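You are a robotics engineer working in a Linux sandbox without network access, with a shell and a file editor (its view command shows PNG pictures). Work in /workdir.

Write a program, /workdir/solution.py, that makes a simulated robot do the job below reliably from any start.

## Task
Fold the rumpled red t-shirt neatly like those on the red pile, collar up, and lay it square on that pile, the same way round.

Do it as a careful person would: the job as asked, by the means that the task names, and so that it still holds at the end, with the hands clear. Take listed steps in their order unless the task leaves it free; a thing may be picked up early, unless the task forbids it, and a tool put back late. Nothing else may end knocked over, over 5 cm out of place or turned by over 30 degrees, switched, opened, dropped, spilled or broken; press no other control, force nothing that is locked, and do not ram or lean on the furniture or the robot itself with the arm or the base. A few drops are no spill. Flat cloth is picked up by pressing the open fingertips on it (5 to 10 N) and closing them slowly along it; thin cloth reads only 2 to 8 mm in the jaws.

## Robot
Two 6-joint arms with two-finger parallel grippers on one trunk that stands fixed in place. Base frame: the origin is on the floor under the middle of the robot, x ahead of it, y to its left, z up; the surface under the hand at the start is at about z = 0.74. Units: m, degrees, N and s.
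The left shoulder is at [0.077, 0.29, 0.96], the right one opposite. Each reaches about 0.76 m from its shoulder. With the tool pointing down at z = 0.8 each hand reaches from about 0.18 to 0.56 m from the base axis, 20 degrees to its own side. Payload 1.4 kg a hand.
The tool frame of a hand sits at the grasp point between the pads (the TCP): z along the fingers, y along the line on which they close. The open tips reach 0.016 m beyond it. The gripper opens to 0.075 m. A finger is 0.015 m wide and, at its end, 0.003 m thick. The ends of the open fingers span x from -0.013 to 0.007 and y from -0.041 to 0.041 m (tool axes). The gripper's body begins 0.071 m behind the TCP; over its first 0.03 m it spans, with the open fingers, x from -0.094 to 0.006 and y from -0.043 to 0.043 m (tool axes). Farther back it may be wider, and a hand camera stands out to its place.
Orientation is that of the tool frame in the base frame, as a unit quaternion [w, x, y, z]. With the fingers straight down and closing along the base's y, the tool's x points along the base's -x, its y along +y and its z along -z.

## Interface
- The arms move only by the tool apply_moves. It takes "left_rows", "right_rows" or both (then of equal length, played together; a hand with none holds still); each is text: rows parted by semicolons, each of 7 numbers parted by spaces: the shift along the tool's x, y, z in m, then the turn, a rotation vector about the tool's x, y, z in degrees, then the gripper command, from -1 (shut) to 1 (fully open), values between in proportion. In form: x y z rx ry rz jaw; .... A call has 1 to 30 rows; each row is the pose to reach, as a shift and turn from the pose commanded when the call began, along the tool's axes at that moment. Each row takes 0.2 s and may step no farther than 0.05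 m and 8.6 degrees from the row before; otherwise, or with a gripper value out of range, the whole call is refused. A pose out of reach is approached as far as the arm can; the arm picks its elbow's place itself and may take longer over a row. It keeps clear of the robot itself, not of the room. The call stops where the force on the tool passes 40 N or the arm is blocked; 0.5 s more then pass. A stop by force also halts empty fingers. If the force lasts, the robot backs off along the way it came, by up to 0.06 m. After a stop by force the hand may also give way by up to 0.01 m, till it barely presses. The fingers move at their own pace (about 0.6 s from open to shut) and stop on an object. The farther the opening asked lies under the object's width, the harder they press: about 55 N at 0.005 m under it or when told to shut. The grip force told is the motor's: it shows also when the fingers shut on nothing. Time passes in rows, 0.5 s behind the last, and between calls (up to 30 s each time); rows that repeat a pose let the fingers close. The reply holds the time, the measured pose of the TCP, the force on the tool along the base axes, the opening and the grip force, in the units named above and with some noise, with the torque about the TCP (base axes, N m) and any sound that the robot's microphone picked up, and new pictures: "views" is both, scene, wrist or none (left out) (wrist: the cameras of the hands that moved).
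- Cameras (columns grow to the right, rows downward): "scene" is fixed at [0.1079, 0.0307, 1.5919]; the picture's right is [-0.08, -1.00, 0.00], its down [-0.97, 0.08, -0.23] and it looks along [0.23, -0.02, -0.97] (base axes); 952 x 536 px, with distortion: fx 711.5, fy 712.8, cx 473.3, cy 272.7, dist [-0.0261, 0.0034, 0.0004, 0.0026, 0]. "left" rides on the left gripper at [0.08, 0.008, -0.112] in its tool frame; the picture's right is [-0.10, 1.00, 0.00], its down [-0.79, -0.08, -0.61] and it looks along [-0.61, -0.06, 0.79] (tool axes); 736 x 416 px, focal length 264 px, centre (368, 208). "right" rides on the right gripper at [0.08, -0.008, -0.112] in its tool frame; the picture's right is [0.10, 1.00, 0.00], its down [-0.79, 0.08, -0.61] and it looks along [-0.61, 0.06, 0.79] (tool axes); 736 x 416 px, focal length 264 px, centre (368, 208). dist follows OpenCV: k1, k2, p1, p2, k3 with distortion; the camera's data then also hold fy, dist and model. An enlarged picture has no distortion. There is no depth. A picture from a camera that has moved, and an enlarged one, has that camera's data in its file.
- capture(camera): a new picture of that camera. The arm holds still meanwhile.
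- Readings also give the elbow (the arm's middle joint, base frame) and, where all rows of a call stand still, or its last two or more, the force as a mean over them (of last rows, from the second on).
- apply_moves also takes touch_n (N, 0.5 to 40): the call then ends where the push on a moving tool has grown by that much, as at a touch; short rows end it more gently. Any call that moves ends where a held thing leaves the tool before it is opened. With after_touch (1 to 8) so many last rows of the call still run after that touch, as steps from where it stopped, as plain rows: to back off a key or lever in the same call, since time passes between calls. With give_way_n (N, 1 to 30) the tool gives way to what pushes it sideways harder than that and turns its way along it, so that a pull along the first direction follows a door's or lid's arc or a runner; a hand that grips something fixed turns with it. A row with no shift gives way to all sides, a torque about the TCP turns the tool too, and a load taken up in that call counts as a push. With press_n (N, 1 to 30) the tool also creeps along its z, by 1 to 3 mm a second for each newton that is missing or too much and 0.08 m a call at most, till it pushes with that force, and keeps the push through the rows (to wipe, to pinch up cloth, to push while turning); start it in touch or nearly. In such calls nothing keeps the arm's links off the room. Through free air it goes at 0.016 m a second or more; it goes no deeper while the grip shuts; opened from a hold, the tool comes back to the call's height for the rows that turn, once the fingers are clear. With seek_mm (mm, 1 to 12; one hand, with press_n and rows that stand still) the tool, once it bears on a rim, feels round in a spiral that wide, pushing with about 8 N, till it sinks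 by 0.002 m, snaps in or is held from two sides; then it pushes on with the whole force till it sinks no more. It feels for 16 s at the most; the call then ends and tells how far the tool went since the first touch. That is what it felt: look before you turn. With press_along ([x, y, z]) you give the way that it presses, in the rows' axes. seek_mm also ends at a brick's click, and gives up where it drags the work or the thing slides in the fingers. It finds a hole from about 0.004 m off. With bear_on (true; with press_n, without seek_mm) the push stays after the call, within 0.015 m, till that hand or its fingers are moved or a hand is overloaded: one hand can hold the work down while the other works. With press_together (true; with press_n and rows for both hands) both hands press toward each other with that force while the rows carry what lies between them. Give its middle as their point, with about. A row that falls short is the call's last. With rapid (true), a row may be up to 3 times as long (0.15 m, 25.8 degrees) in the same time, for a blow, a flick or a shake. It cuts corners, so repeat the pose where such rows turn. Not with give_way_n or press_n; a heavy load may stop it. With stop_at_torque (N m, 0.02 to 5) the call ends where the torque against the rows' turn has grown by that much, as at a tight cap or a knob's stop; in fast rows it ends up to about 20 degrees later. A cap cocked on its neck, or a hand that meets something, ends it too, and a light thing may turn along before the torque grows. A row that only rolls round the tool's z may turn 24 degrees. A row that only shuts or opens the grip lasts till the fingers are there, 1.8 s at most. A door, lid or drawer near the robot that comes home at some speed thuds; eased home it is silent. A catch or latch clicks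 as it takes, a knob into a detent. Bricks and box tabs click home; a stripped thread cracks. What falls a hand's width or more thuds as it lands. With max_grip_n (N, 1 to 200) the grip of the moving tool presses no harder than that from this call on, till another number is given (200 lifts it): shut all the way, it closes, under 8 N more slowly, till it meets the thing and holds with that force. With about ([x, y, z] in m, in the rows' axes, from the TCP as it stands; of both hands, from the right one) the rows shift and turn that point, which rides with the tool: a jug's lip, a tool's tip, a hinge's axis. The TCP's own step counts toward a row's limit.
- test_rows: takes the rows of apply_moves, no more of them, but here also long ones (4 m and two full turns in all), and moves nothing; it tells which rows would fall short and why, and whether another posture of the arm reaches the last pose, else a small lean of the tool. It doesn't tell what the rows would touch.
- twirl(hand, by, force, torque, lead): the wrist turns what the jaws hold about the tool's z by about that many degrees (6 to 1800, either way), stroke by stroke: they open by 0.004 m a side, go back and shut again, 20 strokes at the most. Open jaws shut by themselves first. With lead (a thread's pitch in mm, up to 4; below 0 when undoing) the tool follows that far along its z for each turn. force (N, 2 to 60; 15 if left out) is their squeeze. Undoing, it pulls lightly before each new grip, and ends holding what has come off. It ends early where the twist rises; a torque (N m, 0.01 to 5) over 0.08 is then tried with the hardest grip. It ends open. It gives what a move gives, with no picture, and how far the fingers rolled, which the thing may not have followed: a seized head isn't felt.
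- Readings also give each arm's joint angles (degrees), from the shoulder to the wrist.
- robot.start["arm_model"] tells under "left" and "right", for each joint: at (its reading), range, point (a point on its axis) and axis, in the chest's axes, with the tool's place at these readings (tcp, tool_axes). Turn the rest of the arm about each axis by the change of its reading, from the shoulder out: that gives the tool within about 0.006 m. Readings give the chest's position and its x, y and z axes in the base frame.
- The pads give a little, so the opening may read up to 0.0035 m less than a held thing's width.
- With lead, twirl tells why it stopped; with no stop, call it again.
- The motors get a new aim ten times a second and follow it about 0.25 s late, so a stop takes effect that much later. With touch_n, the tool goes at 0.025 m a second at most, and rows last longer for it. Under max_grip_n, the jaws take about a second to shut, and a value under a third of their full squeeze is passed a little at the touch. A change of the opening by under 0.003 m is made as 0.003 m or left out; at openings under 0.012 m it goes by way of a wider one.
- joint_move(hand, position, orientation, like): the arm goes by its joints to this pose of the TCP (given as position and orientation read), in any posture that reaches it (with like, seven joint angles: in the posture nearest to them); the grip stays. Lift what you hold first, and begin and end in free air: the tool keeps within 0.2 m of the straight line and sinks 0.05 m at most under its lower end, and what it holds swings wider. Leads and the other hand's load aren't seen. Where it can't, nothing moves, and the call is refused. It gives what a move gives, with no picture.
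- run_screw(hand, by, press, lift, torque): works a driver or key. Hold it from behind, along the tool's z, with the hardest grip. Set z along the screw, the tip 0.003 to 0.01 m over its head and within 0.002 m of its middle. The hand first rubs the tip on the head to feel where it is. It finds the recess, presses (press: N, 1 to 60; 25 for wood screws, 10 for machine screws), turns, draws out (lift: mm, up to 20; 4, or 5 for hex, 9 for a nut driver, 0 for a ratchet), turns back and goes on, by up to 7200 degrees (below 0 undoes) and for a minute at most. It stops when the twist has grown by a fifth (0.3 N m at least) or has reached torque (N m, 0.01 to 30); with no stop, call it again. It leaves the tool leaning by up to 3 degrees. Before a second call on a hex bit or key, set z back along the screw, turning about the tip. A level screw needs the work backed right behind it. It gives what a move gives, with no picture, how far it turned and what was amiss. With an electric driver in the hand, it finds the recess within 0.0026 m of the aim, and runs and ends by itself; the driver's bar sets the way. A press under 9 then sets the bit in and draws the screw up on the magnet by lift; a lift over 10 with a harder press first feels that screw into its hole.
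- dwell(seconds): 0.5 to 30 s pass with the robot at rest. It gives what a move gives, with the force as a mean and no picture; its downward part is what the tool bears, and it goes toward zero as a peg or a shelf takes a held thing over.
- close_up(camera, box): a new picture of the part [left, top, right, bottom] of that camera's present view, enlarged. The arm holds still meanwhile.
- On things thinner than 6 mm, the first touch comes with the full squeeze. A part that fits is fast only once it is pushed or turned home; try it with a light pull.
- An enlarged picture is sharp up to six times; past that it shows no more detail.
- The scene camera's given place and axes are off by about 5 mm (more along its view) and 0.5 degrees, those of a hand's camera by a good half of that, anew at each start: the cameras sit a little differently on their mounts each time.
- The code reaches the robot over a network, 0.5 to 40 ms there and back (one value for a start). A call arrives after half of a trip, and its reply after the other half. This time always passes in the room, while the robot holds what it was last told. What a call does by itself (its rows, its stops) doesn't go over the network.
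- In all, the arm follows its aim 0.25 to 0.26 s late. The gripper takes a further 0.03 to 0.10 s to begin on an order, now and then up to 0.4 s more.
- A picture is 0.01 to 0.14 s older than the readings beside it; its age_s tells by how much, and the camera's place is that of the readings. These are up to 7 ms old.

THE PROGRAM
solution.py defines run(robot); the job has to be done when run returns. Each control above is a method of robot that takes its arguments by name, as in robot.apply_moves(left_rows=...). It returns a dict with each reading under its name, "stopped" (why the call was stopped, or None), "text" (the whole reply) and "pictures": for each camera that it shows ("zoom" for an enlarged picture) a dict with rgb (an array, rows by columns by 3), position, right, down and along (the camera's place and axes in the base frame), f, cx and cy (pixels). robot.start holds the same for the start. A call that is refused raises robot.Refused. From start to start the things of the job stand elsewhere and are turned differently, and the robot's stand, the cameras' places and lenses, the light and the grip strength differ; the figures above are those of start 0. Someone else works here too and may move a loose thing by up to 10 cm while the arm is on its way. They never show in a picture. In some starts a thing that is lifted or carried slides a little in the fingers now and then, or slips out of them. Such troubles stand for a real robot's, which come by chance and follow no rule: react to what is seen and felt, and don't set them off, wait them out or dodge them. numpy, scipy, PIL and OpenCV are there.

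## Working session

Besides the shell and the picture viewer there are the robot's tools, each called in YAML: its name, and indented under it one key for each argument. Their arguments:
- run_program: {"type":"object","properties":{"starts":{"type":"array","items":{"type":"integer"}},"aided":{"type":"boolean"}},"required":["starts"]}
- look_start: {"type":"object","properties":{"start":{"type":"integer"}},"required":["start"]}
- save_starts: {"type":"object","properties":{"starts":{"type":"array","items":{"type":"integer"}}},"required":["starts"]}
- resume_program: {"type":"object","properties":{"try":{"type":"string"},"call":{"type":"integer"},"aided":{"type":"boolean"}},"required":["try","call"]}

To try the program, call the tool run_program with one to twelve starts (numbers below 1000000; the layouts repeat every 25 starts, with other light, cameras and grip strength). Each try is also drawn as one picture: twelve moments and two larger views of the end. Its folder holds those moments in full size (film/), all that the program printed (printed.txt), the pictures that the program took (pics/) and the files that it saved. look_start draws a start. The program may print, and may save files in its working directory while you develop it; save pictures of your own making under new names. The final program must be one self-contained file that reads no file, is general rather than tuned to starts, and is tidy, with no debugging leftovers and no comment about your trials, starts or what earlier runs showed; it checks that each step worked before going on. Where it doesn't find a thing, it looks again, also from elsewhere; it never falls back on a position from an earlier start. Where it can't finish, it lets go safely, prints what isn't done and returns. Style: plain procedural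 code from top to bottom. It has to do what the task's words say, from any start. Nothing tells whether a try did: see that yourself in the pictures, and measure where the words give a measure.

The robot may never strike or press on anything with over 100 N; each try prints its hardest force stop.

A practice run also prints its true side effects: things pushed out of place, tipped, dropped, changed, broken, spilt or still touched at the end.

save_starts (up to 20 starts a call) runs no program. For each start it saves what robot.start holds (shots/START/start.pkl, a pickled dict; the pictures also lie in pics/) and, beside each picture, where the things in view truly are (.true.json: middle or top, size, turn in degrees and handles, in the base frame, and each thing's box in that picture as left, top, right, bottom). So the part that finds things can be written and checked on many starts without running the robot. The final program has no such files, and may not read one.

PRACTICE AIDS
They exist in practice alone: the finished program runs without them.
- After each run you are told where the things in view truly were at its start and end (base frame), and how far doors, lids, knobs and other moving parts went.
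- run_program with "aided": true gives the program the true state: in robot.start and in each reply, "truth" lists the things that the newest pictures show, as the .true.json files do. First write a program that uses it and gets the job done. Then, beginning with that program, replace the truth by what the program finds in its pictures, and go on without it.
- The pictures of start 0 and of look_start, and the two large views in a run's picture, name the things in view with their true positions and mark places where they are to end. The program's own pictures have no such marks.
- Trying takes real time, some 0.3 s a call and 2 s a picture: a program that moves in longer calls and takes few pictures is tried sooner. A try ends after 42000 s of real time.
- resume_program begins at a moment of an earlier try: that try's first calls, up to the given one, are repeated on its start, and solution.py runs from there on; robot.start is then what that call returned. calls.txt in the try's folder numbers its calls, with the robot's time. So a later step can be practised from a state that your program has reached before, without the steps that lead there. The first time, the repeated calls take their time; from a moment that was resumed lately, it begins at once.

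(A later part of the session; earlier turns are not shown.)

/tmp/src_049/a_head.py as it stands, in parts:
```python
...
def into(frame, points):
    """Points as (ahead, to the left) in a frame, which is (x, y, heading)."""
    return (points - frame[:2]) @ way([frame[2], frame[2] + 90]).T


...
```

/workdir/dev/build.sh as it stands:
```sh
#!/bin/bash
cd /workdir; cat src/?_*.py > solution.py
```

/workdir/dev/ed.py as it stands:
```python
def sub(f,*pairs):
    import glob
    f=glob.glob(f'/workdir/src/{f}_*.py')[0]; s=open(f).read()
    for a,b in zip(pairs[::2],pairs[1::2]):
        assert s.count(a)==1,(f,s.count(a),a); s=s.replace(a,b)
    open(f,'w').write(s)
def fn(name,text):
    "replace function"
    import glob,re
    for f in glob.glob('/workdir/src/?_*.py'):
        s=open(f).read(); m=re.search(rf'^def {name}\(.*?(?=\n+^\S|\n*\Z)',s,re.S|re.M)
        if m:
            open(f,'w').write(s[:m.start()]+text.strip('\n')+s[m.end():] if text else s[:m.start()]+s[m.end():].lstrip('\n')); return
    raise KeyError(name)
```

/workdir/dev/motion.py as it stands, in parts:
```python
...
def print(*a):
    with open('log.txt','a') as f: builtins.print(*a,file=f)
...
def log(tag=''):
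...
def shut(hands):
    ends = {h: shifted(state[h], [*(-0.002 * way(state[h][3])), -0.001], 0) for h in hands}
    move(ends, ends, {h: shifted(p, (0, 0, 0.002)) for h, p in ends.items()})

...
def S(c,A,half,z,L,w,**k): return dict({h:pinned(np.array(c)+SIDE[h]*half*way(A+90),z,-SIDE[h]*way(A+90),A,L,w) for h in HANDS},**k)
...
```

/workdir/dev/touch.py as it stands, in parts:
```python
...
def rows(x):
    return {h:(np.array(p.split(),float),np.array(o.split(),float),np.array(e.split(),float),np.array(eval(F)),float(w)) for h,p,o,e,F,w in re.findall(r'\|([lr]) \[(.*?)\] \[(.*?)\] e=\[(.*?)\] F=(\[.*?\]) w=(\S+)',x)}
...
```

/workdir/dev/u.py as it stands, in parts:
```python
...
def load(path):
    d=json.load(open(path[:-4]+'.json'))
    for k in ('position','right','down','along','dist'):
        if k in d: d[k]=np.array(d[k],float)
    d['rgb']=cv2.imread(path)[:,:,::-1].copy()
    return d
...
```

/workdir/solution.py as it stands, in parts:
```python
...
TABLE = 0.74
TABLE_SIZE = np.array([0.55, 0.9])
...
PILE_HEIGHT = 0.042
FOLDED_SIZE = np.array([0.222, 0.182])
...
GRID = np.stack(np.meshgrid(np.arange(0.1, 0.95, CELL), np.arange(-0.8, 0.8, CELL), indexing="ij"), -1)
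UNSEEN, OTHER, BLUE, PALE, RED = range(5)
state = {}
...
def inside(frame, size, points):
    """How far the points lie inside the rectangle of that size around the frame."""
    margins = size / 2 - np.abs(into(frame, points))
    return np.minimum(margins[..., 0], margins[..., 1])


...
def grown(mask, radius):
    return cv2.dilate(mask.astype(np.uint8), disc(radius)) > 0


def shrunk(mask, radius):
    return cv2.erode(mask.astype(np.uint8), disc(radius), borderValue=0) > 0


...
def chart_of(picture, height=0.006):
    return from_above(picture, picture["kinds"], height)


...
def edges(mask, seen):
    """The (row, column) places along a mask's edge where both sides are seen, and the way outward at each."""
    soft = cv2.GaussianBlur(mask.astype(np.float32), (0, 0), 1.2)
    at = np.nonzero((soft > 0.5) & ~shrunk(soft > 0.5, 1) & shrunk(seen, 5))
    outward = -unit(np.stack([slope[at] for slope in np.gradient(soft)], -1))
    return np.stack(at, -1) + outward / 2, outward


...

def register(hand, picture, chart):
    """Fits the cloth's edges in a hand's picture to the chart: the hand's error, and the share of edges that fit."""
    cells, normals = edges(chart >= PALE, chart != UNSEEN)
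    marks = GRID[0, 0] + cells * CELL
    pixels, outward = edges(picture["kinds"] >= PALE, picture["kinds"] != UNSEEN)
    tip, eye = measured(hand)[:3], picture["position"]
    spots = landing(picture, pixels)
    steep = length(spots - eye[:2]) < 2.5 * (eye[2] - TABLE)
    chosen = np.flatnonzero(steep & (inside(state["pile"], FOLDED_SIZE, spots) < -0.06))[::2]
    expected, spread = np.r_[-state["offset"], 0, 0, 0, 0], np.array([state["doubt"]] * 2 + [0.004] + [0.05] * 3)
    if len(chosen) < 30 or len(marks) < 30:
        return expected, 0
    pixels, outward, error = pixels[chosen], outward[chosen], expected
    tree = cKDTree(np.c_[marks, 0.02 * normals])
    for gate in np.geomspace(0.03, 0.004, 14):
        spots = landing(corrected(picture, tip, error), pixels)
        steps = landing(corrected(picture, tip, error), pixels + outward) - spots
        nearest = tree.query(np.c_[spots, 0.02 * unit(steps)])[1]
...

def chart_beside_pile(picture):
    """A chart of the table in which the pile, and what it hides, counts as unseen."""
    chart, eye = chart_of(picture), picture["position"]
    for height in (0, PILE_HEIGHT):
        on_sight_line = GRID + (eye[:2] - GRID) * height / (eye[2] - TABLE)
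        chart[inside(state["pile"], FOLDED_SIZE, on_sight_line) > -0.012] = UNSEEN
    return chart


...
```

View /workdir/pics/a.png

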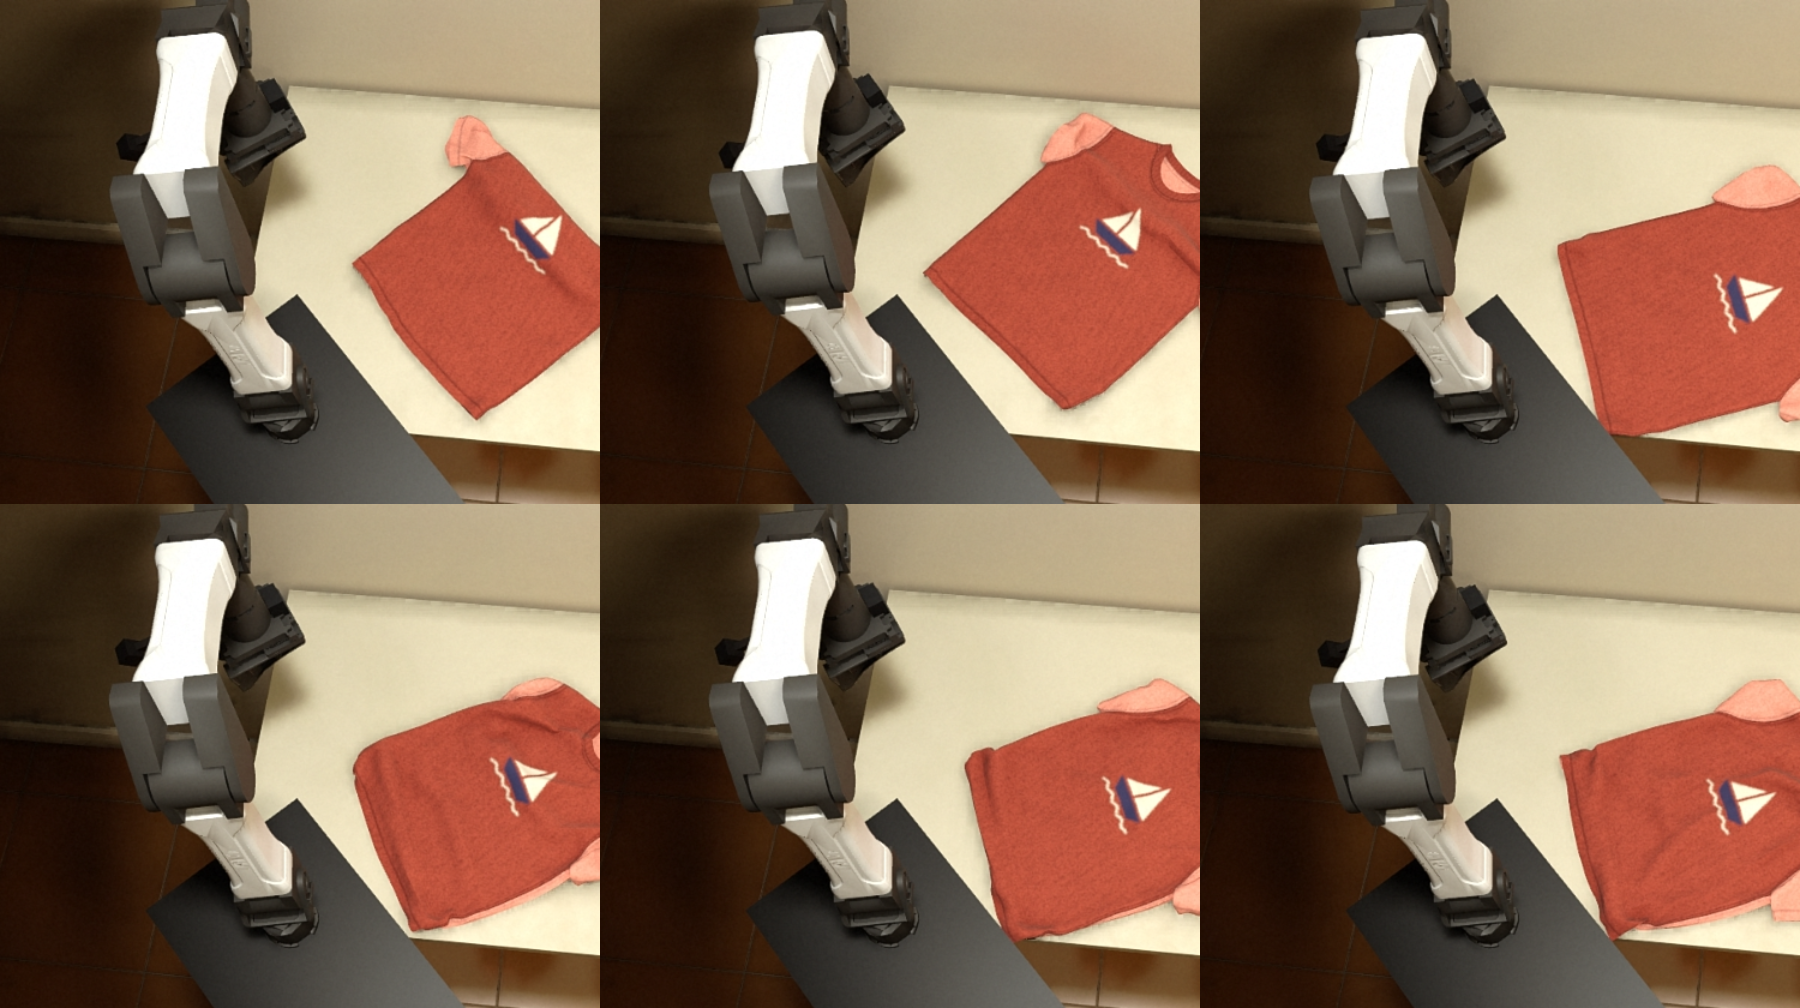

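```bash
cd /workdir && show(){ awk -F'[][|]' -v a=$2 -v b=$3 '$2>=a && $2<=b' runs/$1/log.txt | dev/f 230; }; show 049_start2014 2536 2783; echo; show 049_start2014 6445 6714; echo; show 049_start2022 2528 2807 | head -18; echo; show 049_start2008 1334 1602
```

```text
[2536|187.5] strip? [.444 .252 -23.94] [.444 .253 -23.744] widths [.311 .322 .323 .323 .323 .323 .323 .324 .375 .379 .406 .408] ends [-.238 .184] neck [.156 .004] [1648 1372]
[2536|187.5] flat? [.156 .007] [.319 .324 .322 .322]
[2536|187.5] line? 1 [.177 .155 .155 .155 .151] [.159 .083 -.22 .079]
[2536|187.5] line? -1 [.179 .168 .169 .17 .16] [.162 -.069 -.216 -.074]
[2536|187.5] plan [.389 .197 66.102] -> [.345 .22 30] side 1 cost 25.7
[2536|187.5] SIDES [.443 .251 -24.685] {'right': ([.561 .121]) 'left': ([.216 .274])} 5.187443519694696 25.747258336975033
[2536|187.5] stance {'left': ([-25 -18 8]) 'right': ([20 38 14])} [(21 20) (81 77) (57 56) (213 113)]
[2544|192.0] |l [.207 .277 .8] [-25 -10 .] e=[. 1 .] F=[.1 1.5 2.5] w=.0369 |r [.559 .138 .803] [-3 30 30] e=[2 2 3] F=[-8.1 -6.5 1.1] w=.0366 
[2545|192.0] register left offset [-.011 .005 -.001] [-.1 -1.8 -.8] fit .99
[2546|192.0] register right offset [-.01 .002 -.] [. . .] fit 0
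[2550|194.4] |l [.208 .278 .79] [-25 -18 7] e=[1 1 -.] F=[-2.5 .6 .6] w=.0369 |r [.552 .138 .791] [20 41 18] e=[1 2 1] F=[8.7 8.7 -.8] w=.0366 
[2565|195.7] |l [.203 .28 .748] [-25 -20 8] e=[-5 3 6] F=[.5 -.3 10.4] w=.0369 |r [.56 .144 .757] [20 44 19] e=[9 7 15] F=[5.4 6.6 5.0] w=.0366 
[2586|196.9] |l [.2 .283 .748] [-25 -20 9] e=[-6 5 5] F=[-2.5 .8 6.2] w=.0031 |r [.56 .146 .761] [19 45 19] e=[12 11 18] F=[-7.3 -6.6 7.9] w=.0019 
[2599|197.6] |l [.208 .278 .764] [-25 -18 8] e=[1 1 -1] F=[.1 .9 -2.1] w=.0031 |r [.552 .138 .765] [20 42 17] e=[2 2 .] F=[.8 1.4 -3.5] w=.0019 
[2641|200.4] |l [.215 .372 1.08] [-50 30 9] e=[2 -2 -1] F=[.0 -2.4 -2.6] w=.0031 |r [.402 .047 1.089] [-23 29 20] e=[-1 2 -.] F=[-4.7 -3.9 -5.1] w=.0019 
[2653|201.3] |l [.21 .379 1.08] [-50 30 9] e=[2 -4 -.] F=[.9 -1.3 1.7] w=.0031 |r [.406 .042 1.091] [-23 29 21] e=[-2 5 2] F=[4.9 6.6 4.7] w=.0019 
[2756|207.2] |l [.24 .393 .764] [-62 1 -1] e=[4 -1 1] F=[3.2 .1 -1.0] w=.0028 |r [.431 .06 .774] [-17 . 11] e=[-1 4 2] F=[8.7 8.4 -2.6] w=.0019 
[2779|211.6] |l [.2 .561 .961] [-8 -. -.] e=[. 1 1] F=[-1.8 -2.1 -1.2] w=.0338 |r [.139 -.578 .959] [-17 . .] e=[-1 2 -1] F=[.4 -3.0 1.3] w=.0338 
[2782|211.6] strip? [.405 .225 -64.714] [.41 .228 -60.63] widths [.193 .184 .184 .183 .186 .184 .179 .176 .171 .168 .163 .158] ends [-.243 .17] neck [.147 .016] [215]
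[2783|211.6] stance {'left': ([25 -23 -11]) 'right': ([34 29 20])} [(20 3) (62 42) (220 120) (251 151)]
[2783|211.6] stance {'left': ([25 -23 -11]) 'right': ([30 30 17])} [(20 1) (65 44) (224 124) (256 156)]
[2783|211.6] insets [-40 -50]

[6445|494.6] strip? [.433 .252 -25.62] [.436 .261 -21.775] widths [.27 .289 .299 .306 .311 .313 .312 .311 .342 .366 .388 .382] ends [-.233 .183] neck [.155 -.001] [1740 1552 72]
[6445|494.6] flat? [.155 -.004] [.297 .302 .313 .312]
[6445|494.6] line? 1 [.187 .16 .16 .155 .148] [.155 .072 -.21 .066]
[6445|494.6] line? -1 [.153 .151 .153 .146 .151] [.152 -.08 -.204 -.075]
[6445|494.6] plan [.377 .194 64.113] -> [.345 .22 30] side 1 cost 25.7
[6445|494.6] SIDES [.433 .254 -25.19] {'right': ([.537 .116]) 'left': ([.217 .272])} 2.5882239810998566 25.67266480801225
[6445|494.6] stance {'left': ([-25 -18 9]) 'right': ([20 38 14])} [(9 7) (73 67) (43 41) (199 99)]
[6455|499.2] |l [.204 .279 .799] [-25 -10 .] e=[2 -2 -1] F=[.2 .3 1.8] w=.0366 |r [.529 .132 .804] [13 30 30] e=[-. -6 4] F=[1.7 1.4 3.0] w=.0366 ['stops so far: 2']
[6456|499.2] register left offset [-.014 .005 .001] [.8 -.4 -.5] fit .96
[6457|499.2] register right offset [-.013 .012 .003] [-3.5 -1.4 1.1] fit .73
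[6462|500.7] |l [.206 .274 .789] [-25 -18 8] e=[1 -2 -1] F=[-1.4 .4 1.8] w=.0366 |r [.524 .133 .791] [20 37 16] e=[-. -6 1] F=[9.4 9.6 -2.3] w=.0366 ['stops so far: 2']
[6480|502.1] |l [.2 .278 .748] [-25 -20 9] e=[-6 2 6] F=[.1 -.7 10.7] w=.0363 |r [.533 .141 .758] [19 39 18] e=[9 2 16] F=[-3.0 -4.2 8.8] w=.0366 ['stops so far: 2']
[6501|503.2] |l [.197 .28 .748] [-25 -20 9] e=[-7 3 5] F=[3.5 -.9 3.6] w=.0028 |r [.533 .144 .759] [19 40 19] e=[11 6 16] F=[-6.3 -6.8 6.9] w=.0028 ['stops so far: 2']
[6518|504.2] |l [.205 .275 .764] [-25 -18 8] e=[-. -1 -1] F=[.2 .9 -3.3] w=.0028 |r [.525 .134 .765] [19 37 17] e=[1 -5 .] F=[1.5 2.3 -1.7] w=.0028 ['stops so far: 2']
[6563|506.8] |l [.216 .362 1.079] [-49 30 10] e=[. -4 -2] F=[.3 -2.1 -4.1] w=.0025 |r [.391 .055 1.089] [-21 30 20] e=[-4 -6 -.] F=[.8 .6 -2.9] w=.0028 ['stops so far: 2']
[6574|507.5] |l [.212 .369 1.08] [-49 30 9] e=[1 -6 -1] F=[.6 -3.5 -.5] w=.0025 |r [.395 .05 1.09] [-21 30 20] e=[-5 -2 1] F=[3.8 6.3 3.9] w=.0028 ['stops so far: 2']
[6587|508.3] |l [.208 .374 1.079] [-50 31 8] e=[2 -9 -2] F=[1.8 -3.7 -.9] w=.0025 |r [.397 .044 1.092] [-21 29 22] e=[-8 1 3] F=[2.6 8.1 4.0] w=.0028 ['stops so far: 2']
[6683|514.3] |l [.239 .39 .763] [-61 1 -1] e=[4 -3 -1] F=[2.6 -1.2 -.5] w=.0025 |r [.428 .069 .776] [-17 10 2] e=[. 4 4] F=[-8.9 -5.7 -.5] w=.0028 ['stops so far: 2']
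[6712|518.7] |l [.197 .558 .961] [-8 . .] e=[-3 -2 1] F=[-1.7 -1.9 .2] w=.0344 |r [.133 -.582 .961] [-17 . -.] e=[-7 -2 1] F=[1.7 -5.2 1.9] w=.0338 ['stops so far: 2']
[6714|518.7] strip? [.404 .226 -63.171] [.414 .231 -61.327] widths [.155 .167 .181 .191 .197 .199 .201 .2 .196 .196 .19 .19] ends [-.234 .192] neck [.16 .013] []
[6714|518.7] flat? [.16 .018] [.162 .188 .199 .199]
[6714|518.7] line? 1 [.078 .084 .08 .074 .068] [.152 .094 -.213 .007]
[6714|518.7] line? -1 [.11 .115 .118 .11 .089] [.151 -.058 -.214 .008]
[6714|518.7] CUFFS {'left': ([.537 .113]) 'right': ([.4  .068])} 2.9457307733093825 [0 0]
[6714|518.7] plan [.468 .09 -71.769] -> [.555 .34 .] side -1 cost 3.7
[6714|518.7] stance {'left': ([-48 7 -7]) 'right': ([-63 -11 22])} [(5 1) (6 1) (12 5) (14 5)]

[2528|174.6] strip? [.436 .286 -25.171] [.433 .279 -25.556] widths [.294 .296 .31 .314 .316 .315 .318 .317 .371 .383 .388 .389] ends [-.24 .184] neck [.154 .002] [1915 1451]
[2528|174.6] flat? [.153 .017] [.296 .311 .315 .318]
[2528|174.6] line? 1 [.164 .143 .14 .137 .129] [.155 .093 -.222 .067]
[2528|174.6] line? -1 [.165 .175 .176 .173 .167] [.134 -.059 -.214 -.071]
[2528|174.6] plan [.368 .242 63.61] -> [.345 .24 37.5] side 1 cost 45.9
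[2528|174.6] SIDES [.434 .28 -28.377] {'right': ([.523 .165]) 'left': ([.212 .319])} 9.567990771574031 45.88425119575373
[2529|174.6] stance {'left': ([-28 -13 7]) 'right': ([17 38 11])} [(49 48) (77 75) (189 89) (215 115)]
[2537|178.9] |l [.226 .305 .8] [-28 . -.] e=[1 -1 -.] F=[.6 .9 1.8] w=.0371 |r [.542 .164 .799] [7 39 30] e=[-1 1 -1] F=[-8.7 -8.6 1.8] w=.0371 
[2537|178.9] register left offset [.01 -.013 -.001] [1.2 -.6 -2.6] fit .99
[2538|178.9] register right offset [.013 -.016 -.002] [1.4 .6 -.5] fit 1.0
[2540|180.1] |l [.225 .305 .789] [-28 -13 6] e=[1 -. -1] F=[-3.9 2.6 1.2] w=.0371 |r [.537 .16 .792] [17 46 17] e=[1 . 2] F=[4.5 5.1 -.9] w=.0371 
[2549|181.7] |l [.224 .305 .742] [-28 -13 6] e=[-. -. .] F=[.0 .1 1.4] w=.0371 |r [.536 .161 .741] [17 46 17] e=[-1 1 -1] F=[9.3 10.2 -4.1] w=.0371 
[2559|182.5] |l [.223 .305 .74] [-29 -14 6] e=[-1 -. 2] F=[-.5 .5 5.5] w=.0371 |r [.536 .161 .738] [17 46 17] e=[-1 1 1] F=[-4.7 -6.1 2.9] w=.0371 
[2568|183.2] |l [.221 .306 .74] [-29 -14 7] e=[-4 1 3] F=[2.1 .3 7.7] w=.0371 |r [.536 .161 .734] [17 42 14] e=[-1 1 -.] F=[-7.2 -8.1 4.0] w=.0371 
[2577|183.9] |r [.54 .163 .737] [17 43 14] e=[3 3 5] F=[-1.8 -2.5 3.5] w=.0371 
[2598|185.1] |l [.217 .308 .74] [-28 -15 7] e=[-5 2 3] F=[-.6 -.7 4.6] w=.0031 |r [.539 .163 .738] [16 43 14] e=[4 4 5] F=[6.8 7.5 -.8] w=.0017 
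[2610|185.8] |l [.225 .307 .765] [-28 -14 7] e=[1 2 -.] F=[-.1 -.3 -3.3] w=.0031 |r [.535 .159 .759] [17 46 17] e=[-2 -1 -6] F=[1.3 1.1 -2.2] w=.0017 
[2647|188.4] |l [.226 .345 1.069] [-58 30 9] e=[2 -3 -.] F=[.0 -.9 -3.3] w=.0027 |r [.44 .07 1.063] [-18 30 30] e=[-. 4 -3] F=[-2.6 .0 -3.6] w=.0017 

[1334|90.3] strip? [.485 -.086 15.844] [.486 -.088 15.021] widths [.3 .303 .312 .315 .315 .317 .318 .321 .368 .397 .391 .383] ends [-.244 .182] neck [.154 -.003] [1782 1673]
[1334|90.3] flat? [.154 .003] [.3 .314 .316 .318]
[1334|90.3] line? 1 [.178 .157 .155 .154 .149] [.159 .079 -.219 .072]
[1334|90.3] plan [.438 -.023 -74.378] -> [.435 .06 -75] side 1 cost 1.1
[1334|90.3] SIDES [.486 -.088 14.649] {'left': ([.62  .028]) 'right': ([.256 -.073])} .4019042869556766 1.1078738765617906
[1334|90.3] line? -1 [.182 .161 .16 .159 .151] [.157 -.073 -.221 -.069]
[1334|90.3] stance {'left': ([-. 40 -.]) 'right': ([15 -5 -1])} [(4 2) (10 7) (40 36) (42 37)]
[1342|94.3] |l [.625 .04 .805] [5 30 -20] e=[-. -. 5] F=[10.6 -4.9 .2] w=.0369 |r [.26 -.055 .797] [15 -. -.] e=[-. 2 -3] F=[-1.1 -1.8 1.3] w=.0369 
[1343|94.3] register left offset [.005 .018 .001] [-.5 -.4 1.8] fit .99
[1344|94.3] register right offset [.006 .018 .002] [1.4 1.4 -1.6] fit .8
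[1347|95.8] |l [.62 .041 .792] [-. 40 .] e=[. -1 2] F=[5.6 -4.0 -.2] w=.0369 |r [.263 -.056 .788] [14 -4 -3] e=[. -1 -2] F=[-3.0 -1.9 .4] w=.0369 
[1357|97.1] |l [.619 .041 .745] [-. 40 .] e=[-1 -. 3] F=[-.4 -.7 .9] w=.0369 |r [.264 -.055 .743] [14 -5 -3] e=[1 . 1] F=[-.7 -.3 3.8] w=.0369 
[1369|97.8] |l [.62 .041 .742] [-. 40 .] e=[-. -. 2] F=[-5.3 2.7 3.2] w=.0369 |r [.264 -.055 .742] [14 -5 -3] e=[. 1 2] F=[.0 -.1 7.6] w=.0369 
[1380|98.5] |l [.621 .041 .741] [-. 41 -.] e=[1 -1 3] F=[-9.1 5.3 4.2] w=.0369 
[1394|99.4] |l [.623 .039 .741] [-. 41 -.] e=[2 -2 5] F=[-9.6 6.2 4.6] w=.0369 
[1415|100.5] |l [.624 .04 .741] [. 42 -.] e=[5 -2 4] F=[3.2 -2.2 1.6] w=.0034 |r [.26 -.056 .743] [14 -5 -3] e=[-1 -. 2] F=[-.3 -1.5 4.0] w=.0034 
[1430|101.2] |l [.619 .043 .761] [-. 40 1] e=[-1 2 -4] F=[-5.4 2.2 -.2] w=.0029 |r [.264 -.055 .764] [14 -5 -3] e=[1 1 -1] F=[2.6 3.4 -3.3] w=.0034 
[1470|103.6] |l [.615 .158 1.064] [6 49 -10] e=[-2 1 -7] F=[3.4 -1.5 -.4] w=.0029 |r [.255 .057 1.071] [12 11 20] e=[6 -. -2] F=[6.1 6.1 4.8] w=.0034 
[1482|104.3] |l [.62 .159 1.064] [5 48 -10] e=[-6 -. -6] F=[-10.5 1.4 -4.2] w=.0029 |r [.25 .057 1.073] [12 12 20] e=[10 2 .] F=[6.3 5.0 3.9] w=.0034 
[1572|109.5] |l [.621 .129 .753] [. 29 -.] e=[-5 1 -.] F=[11.4 -4.6 -3.3] w=.0026 |r [.256 .03 .754] [15 . 1] e=[1 3 -1] F=[-2.2 -6.0 1.9] w=.0034 
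[1600|113.6] |l [.201 .56 .962] [-. . -.] e=[1 . 2] F=[-1.1 -2.1 -2.5] w=.0338 |r [.136 -.583 .957] [-4 -. -.] e=[-4 -3 -3] F=[-.6 1.1 -2.1] w=.0343 
[1602|113.6] strip? [.491 .013 16.41] [.49 .014 15.514] widths [.16 .161 .163 .163 .162 .163 .159 .16 .159 .16 .159 .159] ends [-.246 .169] neck [.147 .001] []
[1602|113.6] stance {'left': ([-74 10 -34]) 'right': ([-74 -6 19])} [(16 9) (16 9) (4 0) (4 0)]
[1602|113.6] stance {'left': ([-74 11 -38]) 'right': ([-74 -6 19])} [(19 12) (19 12) (4 0) (4 0)]
[1602|113.6] stance {'left': ([-74 11 -38]) 'right': ([-74 -7 24])} [(21 13) (21 13) (5 1) (4 0)]
```

```bash
cd /workdir && tail -8 dev/edge.py; cat > dev/edge2.py <<'E'
import re,glob,sys,numpy as np
sys.path.insert(0,'/workdir'); import solution as S
num=lambda s:[float(x) for x in re.findall(r'-?\d+\.?\d*(?:e-?\+?\d+)?',s)]
D=[]
for d in sorted(glob.glob('/workdir/runs/'+sys.argv[1])):
    L=open(d+'/log.txt').read().split('\n')
    for i0 in [i for i,l in enumerate(L) if '] flat?' in l]:
        j=[k for k in range(i0,len(L)) if 'strip?' in L[k]]
        if not j: continue
        j=j[0]; seg=L[i0:j]
        if not any('SIDES' in l for l in seg) or any(k in l for l in seg for k in ('] HEM','SHAKE','CUFFS')): continue
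        reg={}; rows={'l':[],'r':[]}
        for l in seg:
            m=re.search(r'register (\w+) offset (.*)',l)
            if m: reg[m.group(1)[0]]=np.array(num(m.group(2)))
            for m in re.finditer(r'\|([lr]) (\[.*?w=[\d.]+)',l):
                if m.group(1) in reg: rows[m.group(1)].append(num(m.group(2)))
        if not rows['l'] or not rows['r']: continue
        fr0=np.array([num(l.split('SIDES')[1]) for l in seg if 'SIDES' in l][0][:3])
        w=np.array(num(re.search(r'widths (\[.*?\])',L[j]).group(1)))
        out=[]
        try:
          for h in 'lr':
            R=np.array(rows[h]); shut=np.flatnonzero(R[:,12]<0.009); top=shut[R[shut,2].argmax()]
            t=[k for k in range(top) if R[k,12]>0.02][-1]
            out.append((S.into(fr0,R[t,:2])[0],h,(R[t,2]-0.74)*1000,np.hypot(*R[t,4:6]),(R[top,2]-1.075)*1000-R[top,8],np.hypot(*R[top,4:6]),reg[h][2]*1000))
        except Exception as e: continue
        out.sort(reverse=True)
        print(d.split('/')[-1].replace('start',''),' | '.join(f"{o[1]} touch {o[2]:3.0f} lean {o[3]:2.0f} bias {o[4]:3.0f} toplean {o[5]:2.0f} regz {o[6]:2.0f}" for o in out),'| W top',round(np.median(w[9:])*1000),'mid',round(np.median(w[4:8])*1000),'hem',round(np.median(w[:3])*1000))
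E
python3 dev/edge2.py '04[45689]_*'
```

```text
            p=S.into(fr0,np.array(R[first][:2])-reg[h][:2]); e=S.into(fr,np.array(R[-1][:2])-reg[h][:2])
            out[h]=(p,e,R[first],R[-1])
        up=max(out,key=lambda h:out[h][0][0]); lo='l' if up=='r' else 'r'; side=np.sign(out[up][0][1])
        s=d.split('start')[1].rjust(5)+' '+up+'%3d'%side
        for h,ww,n in((up,np.mean(w[-3:-1]),n0),(lo,np.mean(w[:2]),0)):
            p,e,a,b=out[h]; ln=np.array(b[4:6])@S.way(fr[2]+90)*side; ln0=np.array(a[4:6])@S.way(fr0[2]+90)*side
            s+=' | pin %3.0f jaw %.1f askew %3.0f lean %3.0f>%3.0f z %2.0f beyond %3.0f other %3.0f'%(side*(p[1]-n)*1e3,b[12]*1e3,side*S.wrap(a[3]-fr0[2],180),ln0,ln,(b[2]-.74)*1e3,(ww/2-side*e[1])*1e3,(ww/2+side*e[1])*1e3)
        print(s,'| held neck %3.0f hull %3.0f (flat hull %2.0f neck %2.0f)'%((np.mean(w[-3:-1])/2-side*nk[1])*1e3,(w[7]/2-side*hull)*1e3,-side*h0*1e3,-side*n0*1e3))
044_700 l touch  12 lean 42 bias  21 toplean 40 regz  5 | r touch   7 lean 16 bias  15 toplean 28 regz  0 | W top 152 mid 151 hem 151
044_808 l touch   1 lean 41 bias   7 toplean 60 regz  1 | r touch   3 lean 10 bias   8 toplean 30 regz -0 | W top 163 mid 168 hem 162
044_809 r touch   6 lean 41 bias  13 toplean 54 regz  1 | l touch   8 lean 21 bias  16 toplean 41 regz -1 | W top 170 mid 162 hem 141
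044_809 r touch   9 lean 40 bias  17 toplean 50 regz  3 | l touch   0 lean  6 bias   4 toplean 31 regz -1 | W top 194 mid 185 hem 168
044_809 r touch   7 lean 36 bias  15 toplean 49 regz  2 | l touch   1 lean  5 bias   6 toplean 30 regz -1 | W top 190 mid 176 hem 141
044_809 l touch   3 lean 31 bias 103 toplean 49 regz  1 | r touch   7 lean 41 bias 109 toplean 72 regz  1 | W top 242 mid 231 hem 206
044_813 r touch   4 lean 36 bias  10 toplean 28 regz  2 | l touch   2 lean 21 bias   7 toplean 37 regz  4 | W top 146 mid 150 hem 124
044_813 r touch   7 lean 16 bias  15 toplean 49 regz -0 | l touch   0 lean  0 bias   4 toplean 30 regz  0 | W top 196 mid 174 hem 127
044_901 l touch   8 lean 36 bias  16 toplean 62 regz  4 | r touch   1 lean 16 bias   6 toplean 30 regz  0 | W top 148 mid 148 hem 137
044_901 l touch   5 lean 25 bias  12 toplean 40 regz  2 | r touch   3 lean 11 bias   9 toplean 30 regz -1 | W top 179 mid 174 hem 174
044_905 l touch  13 lean 42 bias  23 toplean 60 regz  6 | r touch   5 lean 10 bias  12 toplean 29 regz  0 | W top 154 mid 165 hem 166
045_1000 r touch   9 lean 36 bias  13 toplean 53 regz  4 | l touch   7 lean 15 bias   9 toplean 23 regz  3 | W top 171 mid 172 hem 171
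045_1001 l touch   7 lean 36 bias   9 toplean 62 regz  3 | r touch   2 lean 10 bias   2 toplean 24 regz  2 | W top 175 mid 171 hem 172
045_1005 l touch  15 lean 42 bias  19 toplean 59 regz  7 | r touch   3 lean  5 bias   4 toplean 29 regz -1 | W top 164 mid 160 hem 158
045_911 r touch  11 lean 41 bias  15 toplean 57 regz  4 | l touch   4 lean  5 bias   4 toplean 29 regz  2 | W top 166 mid 170 hem 176
045_913 r touch   5 lean 40 bias   7 toplean 60 regz  2 | l touch   3 lean 15 bias   4 toplean 23 regz -2 | W top 166 mid 158 hem 157
045_915 l touch   0 lean 30 bias  -1 toplean 50 regz -2 | r touch   5 lean 15 bias   6 toplean 23 regz  0 | W top 167 mid 166 hem 160
046_1100 r touch  11 lean 41 bias  11 toplean 28 regz  1 | l touch   6 lean 16 bias   2 toplean 30 regz  2 | W top 152 mid 170 hem 183
046_1122 r touch  -3 lean 41 bias -10 toplean 43 regz -2 | l touch   1 lean 21 bias  -4 toplean 32 regz  1 | W top 152 mid 153 hem 151
046_1202 l touch  10 lean 41 bias   8 toplean 62 regz  2 | r touch   6 lean 16 bias   2 toplean 25 regz  1 | W top 150 mid 157 hem 164
046_1203 l touch   8 lean 41 bias   5 toplean 60 regz  1 | r touch   3 lean  0 bias  -1 toplean 30 regz  1 | W top 152 mid 156 hem 156
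046_1213 r touch   5 lean 41 bias   1 toplean 53 regz -2 | l touch   4 lean 15 bias   0 toplean 22 regz -1 | W top 158 mid 155 hem 152
048_1306 l touch  10 lean 36 bias   9 toplean 72 regz  6 | r touch   3 lean 15 bias  -2 toplean 30 regz  1 | W top 163 mid 172 hem 189
048_1309 r touch   6 lean 40 bias   3 toplean 35 regz  0 | l touch   7 lean 16 bias   4 toplean 31 regz -1 | W top 162 mid 170 hem 170
048_1312 l touch   5 lean 36 bias   2 toplean 63 regz  2 | r touch   4 lean  5 bias   0 toplean 23 regz  2 | W top 165 mid 166 hem 164
048_1702 l touch  11 lean 42 bias  11 toplean 66 regz  6 | r touch   4 lean 10 bias   0 toplean 25 regz -1 | W top 169 mid 164 hem 162
048_1715 l touch  -1 lean 40 bias  -7 toplean 44 regz -4 | r touch   3 lean  0 bias  -1 toplean 23 regz -1 | W top 161 mid 163 hem 159
048_1715 r touch   6 lean 30 bias   3 toplean 49 regz  2 | l touch   6 lean 10 bias   2 toplean 22 regz  0 | W top 165 mid 170 hem 169
049_2008 l touch   1 lean 41 bias  -4 toplean 50 regz  1 | r touch   2 lean  6 bias  -2 toplean 23 regz  2 | W top 159 mid 161 hem 161
049_2013 r touch   3 lean 41 bias  -2 toplean 53 regz -2 | l touch   3 lean 16 bias  -1 toplean 22 regz -1 | W top 155 mid 163 hem 169
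049_2013 r touch   2 lean 41 bias  -3 toplean 54 regz -2 | l touch   3 lean 15 bias  -1 toplean 23 regz -1 | W top 159 mid 162 hem 164
049_2014 r touch  17 lean 48 bias  14 toplean 36 regz -0 | l touch   8 lean 22 bias   6 toplean 31 regz -1 | W top 163 mid 182 hem 184
049_2014 r touch  21 lean 50 bias  14 toplean 37 regz  1 | l touch   8 lean 21 bias   7 toplean 31 regz -0 | W top 167 mid 192 hem 173
049_2014 r touch  18 lean 43 bias  14 toplean 36 regz  3 | l touch   8 lean 22 bias   6 toplean 31 regz  1 | W top 190 mid 200 hem 167
049_2020 l touch  10 lean 42 bias   8 toplean 49 regz  1 | r touch   4 lean  5 bias   1 toplean 29 regz -1 | W top 167 mid 173 hem 166
049_2020 r touch  16 lean 42 bias  14 toplean 54 regz  4 | l touch   4 lean  2 bias   0 toplean 28 regz  1 | W top 169 mid 168 hem 161
049_2020 r touch   6 lean 20 bias   3 toplean 66 regz  1 | l touch  -1 lean  0 bias  -7 toplean 22 regz -1 | W top 148 mid 150 hem 146
049_2022 r touch  -3 lean 45 bias -10 toplean 42 regz -2 | l touch   0 lean 16 bias  -6 toplean 31 regz -1 | W top 137 mid 160 hem 163
049_2022 r touch  -3 lean 46 bias -10 toplean 42 regz -1 | l touch   0 lean 16 bias  -6 toplean 32 regz -0 | W top 156 mid 174 hem 173
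```

```bash
cd /workdir && cp solution.py /tmp/sol49.py && python3 - <<'E'
import sys; sys.path.insert(0,'dev')
from ed import *
sub('d','''def register(hand, picture, chart):''','''def by_pile(picture, points, margin):
    """Whether places on the table lie at the pile, or behind it as the picture sees them."""
    eye = picture["position"]
    on_sight_line = points + (eye[:2] - points) * PILE_HEIGHT / (eye[2] - TABLE)
    return inside(state["pile"], FOLDED_SIZE, np.array([points, on_sight_line])).max(0) > -margin


def register(hand, picture, chart):''',
'''    pixels, outward = edges(picture["kinds"] >= PALE, picture["kinds"] != UNSEEN)
''','''    cloth, light = picture["kinds"] >= PALE, cv2.blur(picture["rgb"][..., 0], (5, 5))
    dark = shrunk(~cloth & (light < 0.33 * np.percentile(light, 95)), 6)
    pixels, outward = edges(cloth & grown(shrunk(cloth, 6), 12), (picture["kinds"] != UNSEEN) & ~grown(dark, 6))
''','''    chosen = np.flatnonzero(steep & (inside(state["pile"], FOLDED_SIZE, spots) < -0.06))[::2]
''','''    free = ~by_pile(picture, spots - state["offset"], 0.03) & (inside(state["table"], TABLE_SIZE, spots) > 0)
    chosen = np.flatnonzero(steep & free)[::2]
''')
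fn('chart_beside_pile','''
def chart_beside_pile(picture):
    """A chart of the table in which the pile, and what it hides, counts as unseen."""
    return np.where(by_pile(picture, GRID, 0.012), UNSEEN, chart_of(picture))
''')
E
dev/build.sh; cat > /tmp/rg.py <<'E'
import sys,glob,pickle,importlib.util; sys.path.insert(0,'/workdir'); sys.path.insert(0,'/tmp')
import numpy as np, solution as S, sol49 as O
np.set_printoptions(precision=0,suppress=True)
A=[]
for f in sorted(glob.glob('/workdir/runs/04[89]_*/k*_aim.pkl')):
    k=pickle.load(open(f,'rb')); r=[]
    for M in (O,S):
        M.state.clear(); M.state.update(k['state']); r.append(M.register(k['hand'],k['picture'],k['chart']))
    A.append((r[0][1],r[1][1]))
    if min(r[0][1],r[1][1])<0.6 or np.abs(r[0][0][:2]-r[1][0][:2]).max()>0.004: print(f.split('start')[1][:8],k['hand'][0],-k['state']['offset']*1e3,*[f"| {x[0][:2]*1e3} {x[1]:.2f}" for x in r])
A=np.array(A); print(len(A),(A<0.55).sum(0),A.mean(0)*100)
E
python3 /tmp/rg.py | dev/f 120
```

```text
1306/k06 l [-7 2] | [-10 11] .77 | [-6 10] .88
1306/k13 r [-8 -1] | [-17 -3] .90 | [-8 -3] 1.00
1309/k06 l [12 -4] | [13 -1] .55 | [13 -1] .62
1309/k15 l [12 -1] | [20 -7] .79 | [17 -1] .85
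1312/k02 r [-. -.] | [1 5] .79 | [4 -2] .74
2008/k02 r [-. -.] | [-7 -12] .53 | [-7 -12] .77
2008/k04 r [-. -.] | [-7 -11] .47 | [-7 -11] .79
2013/k27 r [5 8] | [2 11] .53 | [1 10] .64
2013/k33 r [3 3] | [2 1] .59 | [-. 3] .96
2013/k41 l [2 9] | [6 11] .96 | [7 16] .99
2014/k07 r [11 -5] | [11 -8] .58 | [11 -8] .78
2014/k10 r [10 -3] | [14 -10] .36 | [15 -8] .64
2014/k12 l [9 3] | [11 6] .45 | [11 6] 1.00
2014/k13 r [9 3] | [36 7] .16 | [16 -6] .73
2014/k16 r [9 3] | [3 -2] .63 | [7 -7] .91
2014/k25 r [10 -2] | [10 -2] .00 | [9 -2] .67
2014/k28 r [11 -5] | [3 -10] .55 | [3 -10] .72
2014/k33 r [6 -4] | [2 -11] .63 | [2 -8] .58
2014/k35 l [6 -4] | [2 -4] .27 | [5 -1] .99
2014/k44 l [12 -12] | [13 -8] .55 | [13 -8] .78
2014/k51 l [18 -10] | [13 1] .56 | [13 -8] .91
2014/k52 r [18 -10] | [15 -18] .58 | [14 -15] .34
2014/k57 l [14 -9] | [13 -6] .43 | [12 -5] .84
2014/k58 r [14 -9] | [12 -13] .33 | [12 -13] .63
2014/k60 l [14 -9] | [13 -6] .50 | [13 -5] .84
2014/k61 r [14 -9] | [12 -13] .41 | [12 -13] .67
2014/k63 l [14 -9] | [11 -8] .42 | [10 -5] .82
2014/k64 r [14 -9] | [15 -8] .25 | [15 -9] .27
2020/k02 r [-. -.] | [6 -10] .39 | [6 -10] .84
2020/k04 r [-. -.] | [7 -12] .32 | [6 -12] .86
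2020/k08 l [9 6] | [10 4] .58 | [10 4] .64
2020/k11 l [6 -1] | [11 5] .27 | [11 5] .99
2020/k15 r [5 -3] | [8 -4] .51 | [8 -4] .91
2020/k17 l [4 -2] | [4 .] .53 | [4 .] .97
2020/k28 l [7 -1] | [9 9] .72 | [9 5] .81
2020/k29 r [7 -1] | [6 -9] .81 | [4 -2] .51
2020/k40 l [12 -3] | [9 .] .46 | [10 -.] .33
2020/k41 r [12 -3] | [12 -10] .58 | [11 -8] .93
2020/k49 l [9 .] | [11 9] .28 | [11 7] .93
2020/k52 l [8 -6] | [10 -.] .21 | [8 -3] .93
2020/k65 r [10 -3] | [10 -3] .65 | [10 -3] .60
2022/k10 r [-13 8] | [-9 11] .87 | [-11 18] .93
2022/k16 r [-13 9] | [-14 11] .81 | [-13 17] .87
2022/k28 r [-11 13] | [-12 13] .29 | [-14 14] .48
2022/k31 r [-11 12] | [-13 23] .53 | [-13 21] .60
250 [26 5] [84 89]
```

```bash
cd /workdir && for d in runs/049_*; do grep -E "\['|\[\"" $d/log.txt | grep -v -E "\['stops so far: [0-9]+'\]$" | sed -E 's/\|l .*w=[0-9.]+ \[/ [/' | cut -c1-420 | sed "s/^/${d: -4} /"; done | head -30;  awk -F'[][|]' '$2>=5340 && $2<=5752' runs/049_start2014/log.txt | dev/f 200
```

```text
2013 [2976|207.0]      ['left hand out of reach, approached as far as the arm can: row 6 (row 6: joint 4 at its end (1 is at the shoulder); short by 0.003 m and 5.0 degrees)']
2013 [2987|207.7]      ['left hand out of reach, approached as far as the arm can: row 1 (row 1: joint 4 at its end (1 is at the shoulder); short by 0.002 m and 7.0 degrees)']
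2013 [3002|208.6]      ['left hand out of reach, approached as far as the arm can: row 2 (row 2: joint 4 at its end (1 is at the shoulder); short by 0.004 m and 0.0 degrees)']
2013 [3014|210.2]      ['left hand out of reach, approached as far as the arm can: row 2 (row 2: joint 4 at its end (1 is at the shoulder); short by 0.042 m and 11.0 degrees)']
2014 [2820|223.9]      ['left hand out of reach, approached as far as the arm can: row 1 (row 1: the arm would meet the other arm; short by 0.01 m and 2.0 degrees)']
2014 [5605|417.7]      ['the left forearm leant on something, up to 13 N', 'stops so far: 1', 'stopped in row 1 (left hand): the arm was blocked; the commanded pose is now the measured one']
2014 [5708|423.2]      ['the right wrist leant on something, up to 6 N', 'stops so far: 2', 'stopped in row 22 (right hand): the arm was blocked (hand on something outside); the commanded pose is now the measured one']
2014 [6088|460.2]      ['right hand out of reach, approached as far as the arm can: row 17 (row 17: the arm would meet the other arm; short by 0.003 m and 0.0 degrees)', 'stops so far: 2']
2014 [7209|567.1]      ['right hand out of reach, approached as far as the arm can: row 18 (row 18: the arm is stretched; short by 0.025 m and 1.0 degrees)', 'stops so far: 2']
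2014 [7224|567.9]      ['right hand out of reach, approached as far as the arm can: row 1 (row 1: the arm is stretched; short by 0.012 m and 1.0 degrees)', 'stops so far: 2']
2014 [7236|568.7]      ['right hand out of reach, approached as far as the arm can: row 1 (row 1: the arm is stretched; short by 0.009 m and 1.0 degrees)', 'stops so far: 2']
2019 [1161|79.9]      ['right hand out of reach, approached as far as the arm can: row 20 (row 20: the arm is stretched; short by 0.007 m and 1.0 degrees)']
2019 [1177|80.8]      ['right hand out of reach, approached as far as the arm can: row 1 (row 1: the arm is stretched; short by 0.014 m and 3.0 degrees)']
2019 [1191|81.6]      ['right hand out of reach, approached as far as the arm can: row 1 (row 1: the arm is stretched; short by 0.015 m and 3.0 degrees)']
2019 [1232|87.2]      ['stops so far: 1', 'stopped in row 23 (right hand): the arm was blocked; the commanded pose is now the measured one']
2019 [1238|89.7]     |r [ 0.239 -0.798  0.916] [-55.   7. -17.] e=[0. 0. 0.] F=[-3.1, 6.0, -7.3] w=0.0 ['right hand out of reach, approached as far as the arm can: row 1 (row 1: joint 3, 4 at its end (1 is at the shoulder); short by 0.003 m and 5.0 degrees)', 'stops so far: 1']
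2019 [1240|90.5]     |r [ 0.239 -0.799  0.917] [-55.   7. -17.] e=[0. 0. 0.] F=[-0.9, 3.0, -2.7] w=0.0 ['right hand out of reach, approached as far as the arm can: row 1 (row 1: joint 3, 4 at its end (1 is at the shoulder); short by 0.002 m and 5.0 degrees)', 'stops so far: 1']
2019 [1242|91.2]     |r [ 0.239 -0.801  0.919] [-55.   8. -18.] e=[0. 0. 0.] F=[1.9, -4.9, 2.7] w=0.0 ['right hand out of reach, approached as far as the arm can: row 1 (row 1: joint 3, 4 at its end (1 is at the shoulder); short by 0.003 m and 5.0 degrees)', 'stops so far: 1']
2019 [1248|93.0]     |r [ 0.239 -0.8    0.921] [-55.   8. -18.] e=[0. 0. 0.] F=[2.4, -6.0, 5.3] w=0.0 ['right hand out of reach, approached as far as the arm can: row 1 (row 1: joint 3, 4 at its end (1 is at the shoulder); short by 0.002 m and 5.0 degrees)', 'stops so far: 1']
2019 [1250|93.7]     |r [ 0.239 -0.8    0.922] [-55.   8. -18.] e=[0. 0. 0.] F=[-0.1, -1.7, 1.1] w=0.0 ['right hand out of reach, approached as far as the arm can: row 1 (row 1: joint 3, 4 at its end (1 is at the shoulder); short by 0.002 m and 5.0 degrees)', 'stops so far: 1']
2019 [1256|95.4]     |r [ 0.239 -0.799  0.922] [-55.   8. -18.] e=[0. 0. 0.] F=[0.3, -0.6, 0.6] w=0.0 ['right hand out of reach, approached as far as the arm can: row 1 (row 1: joint 3, 4 at its end (1 is at the shoulder); short by 0.002 m and 5.0 degrees)', 'stops so far: 1']
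2019 [1257|96.2]     |r [ 0.239 -0.799  0.923] [-55.   8. -18.] e=[0. 0. 0.] F=[-1.9, 5.2, -6.1] w=0.0 ['right hand out of reach, approached as far as the arm can: row 1 (row 1: joint 3, 4 at its end (1 is at the shoulder); short by 0.002 m and 5.0 degrees)', 'stops so far: 1']
2022 [1740|118.5]      ['the left upper arm leant on something, up to 7 N']
2022 [3814|277.4]      ['left hand out of reach, approached as far as the arm can: row 4 (row 4: joint 4 at its end (1 is at the shoulder); short by 0.002 m and 4.0 degrees)']
2022 [3829|278.3]      ['left hand out of reach, approached as far as the arm can: row 2 (row 2: joint 4 at its end (1 is at the shoulder); short by 0.002 m and 5.0 degrees)']
2022 [3845|279.2]      ['left hand out of reach, approached as far as the arm can: row 2 (row 2: joint 4 at its end (1 is at the shoulder); short by 0.004 m and 0.0 degrees)']
2022 [3867|280.9]      ['left hand out of reach, approached as far as the arm can: row 2 (row 2: joint 4 at its end (1 is at the shoulder); short by 0.04 m and 10.0 degrees)']
2022 [3889|286.1]      ['left hand out of reach, approached as far as the arm can: row 1 (row 1: joint 4 at its end (1 is at the shoulder); short by 0.002 m and 5.0 degrees)']
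2022 [3892|287.6]      ['left hand out of reach, approached as far as the arm can: row 2 (row 2: joint 4 at its end (1 is at the shoulder); short by 0.039 m and 10.0 degrees)']
2022 [3899|289.4]      ['left hand out of reach, approached as far as the arm can: row 3 (row 3: joint 4 at its end (1 is at the shoulder); short by 0.027 m and 9.0 degrees)']
[5340|400.5] strip? [.398 .236 -63.022] [.378 .224 -57.01] widths [.051 .18 .173 .182 .19 .193 .194 .19 .184 .176 .167 .158] ends [-.214 .188] neck [.158 -.006] []
[5340|400.5] flat? [.158 -.011] [.181 .176 .192 .195]
[5340|400.5] line? 1 [.082 .11 .108 .093 .104] [.142 .065 -.192 .013]
[5340|400.5] line? -1 [.07 .086 .085 .079 .068] [.065 -.087 -.192 -.001]
[5340|400.5] CUFFS {'left': ([.512 .109]) 'right': ([.441 .057])} .2139443350082489 [0 0]
[5340|400.5] plan [.477 .083 -53.88] -> [.555 .34 .] side -1 cost 3.5
[5340|400.5] stance {'left': ([-32 4 -3]) 'right': ([163 24 -7])} [(7 4) (7 1) (23 17) (25 16)]
[5350|405.2] |l [.551 .159 .806] [-32 10 -10] e=[-2 -. 6] F=[5.8 -1.0 .3] w=.0341 |r [.375 .031 .799] [163 . -10] e=[-1 1 -1] F=[-1.3 .3 2.0] w=.0338 
[5351|405.2] register left offset [-.013 .008 .001] [1.7 -1 -2] fit .55
[5352|405.2] register right offset [-.021 .014 .003] [-5.1 -1.7 -1.1] fit .61
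[5356|406.8] |l [.493 .125 .793] [-33 4 -3] e=[-1 2 3] F=[6.3 -2.5 .8] w=.0341 |r [.415 .071 .788] [163 25 -4] e=[-1 . -2] F=[1.6 3.7 .8] w=.0338 
[5375|408.1] |l [.491 .123 .746] [-33 4 -3] e=[-2 . 4] F=[-2.0 .2 1.8] w=.0341 |r [.421 .071 .748] [162 27 -4] e=[5 -. 6] F=[-2.8 -4.0 7.8] w=.0338 
[5389|408.8] |l [.491 .124 .744] [-33 4 -3] e=[-2 1 4] F=[-2.8 1.2 1.3] w=.0341 
[5403|409.6] |l [.492 .124 .743] [-33 4 -3] e=[-2 1 5] F=[-5.9 1.5 4.7] w=.0341 
[5431|410.7] |l [.491 .125 .744] [-33 4 -2] e=[-1 1 5] F=[-7.5 3.8 3.2] w=.0022 |r [.423 .073 .749] [162 27 -4] e=[6 3 6] F=[-1.4 .1 4.2] w=.0028 
[5453|411.6] |l [.489 .124 .766] [-32 4 -3] e=[-4 1 1] F=[.1 -.4 -1.1] w=.0022 |r [.418 .073 .764] [163 26 -4] e=[2 2 -1] F=[-1.1 -5.3 1.3] w=.0028 
[5546|415.6] |l [.185 .395 1.169] [-20 50 19] e=[-2 -4 .] F=[-1.5 -.4 -3.9] w=.0019 |r [.183 .309 1.174] [195 . 70] e=[-. 1 -2] F=[-.5 -3.4 -2.8] w=.0025 
[5566|416.4] |l [.189 .409 1.174] [-20 51 20] e=[2 . 5] F=[2.8 -4.1 -3.0] w=.0019 |r [.182 .303 1.183] [195 . 72] e=[-1 4 6] F=[3.2 13.5 5.3] w=.0025 
[5605|417.7] |l [.203 .409 1.182] [-20 56 17] e=[. . .] F=[8.3 -7.2 -7.0] w=.0019 |r [.188 .301 1.214] [197 . 79] e=[. . .] F=[1.7 3.5 -.9] w=.0025 ['the left forearm leant on something up to 13 N' 's
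[5708|423.2] |l [.51 .407 .746] [24 8 -3] e=[. . .] F=[-.8 -2.2 .3] w=.0019 |r [.512 .298 .791] [174 25 67] e=[. . .] F=[-.6 .4 2.3] w=.0025 ['the right wrist leant on something up to 6 N' 'stops so f
[5750|428.6] |l [.199 .56 .962] [25 . 2] e=[-1 -. 2] F=[2.1 2.9 .8] w=.0338 |r [.124 -.571 .977] [-5 -1 -1] e=[-16 9 17] F=[1.3 -2.9 1.4] w=.0344 ['stops so far: 2']
[5750|428.6] !! resync right [-.016 .009 .017 -1.218 -.636 -1.347 -.001]
[5752|428.6] strip? [.384 .35 -14.205] [.385 .369 -3.333] widths [.087 .206 .213 .22 .23 .23 .222 .259 .268 .244 .223 .188] ends [-.199 .171] neck [.14 .039] [1919]
[5752|428.6] flat? [.142 .015] [.205 .217 .224 .249]
[5752|428.6] line? 1 [.062 .103 .095 .089 .096] [.075 .091 -.201 .032]
[5752|428.6] line? -1 [.092 .146 .131 .13 .068] [.131 -.061 -.198 .026]
[5752|428.6] CUFFS {'left': ([.517 .4]) 'right': ([.438 .255])} 29.173932064480535 [0 1]
[5752|428.6] plan [.469 .316 -29.491] -> [.555 .34 .] side -1 cost 3.2
```

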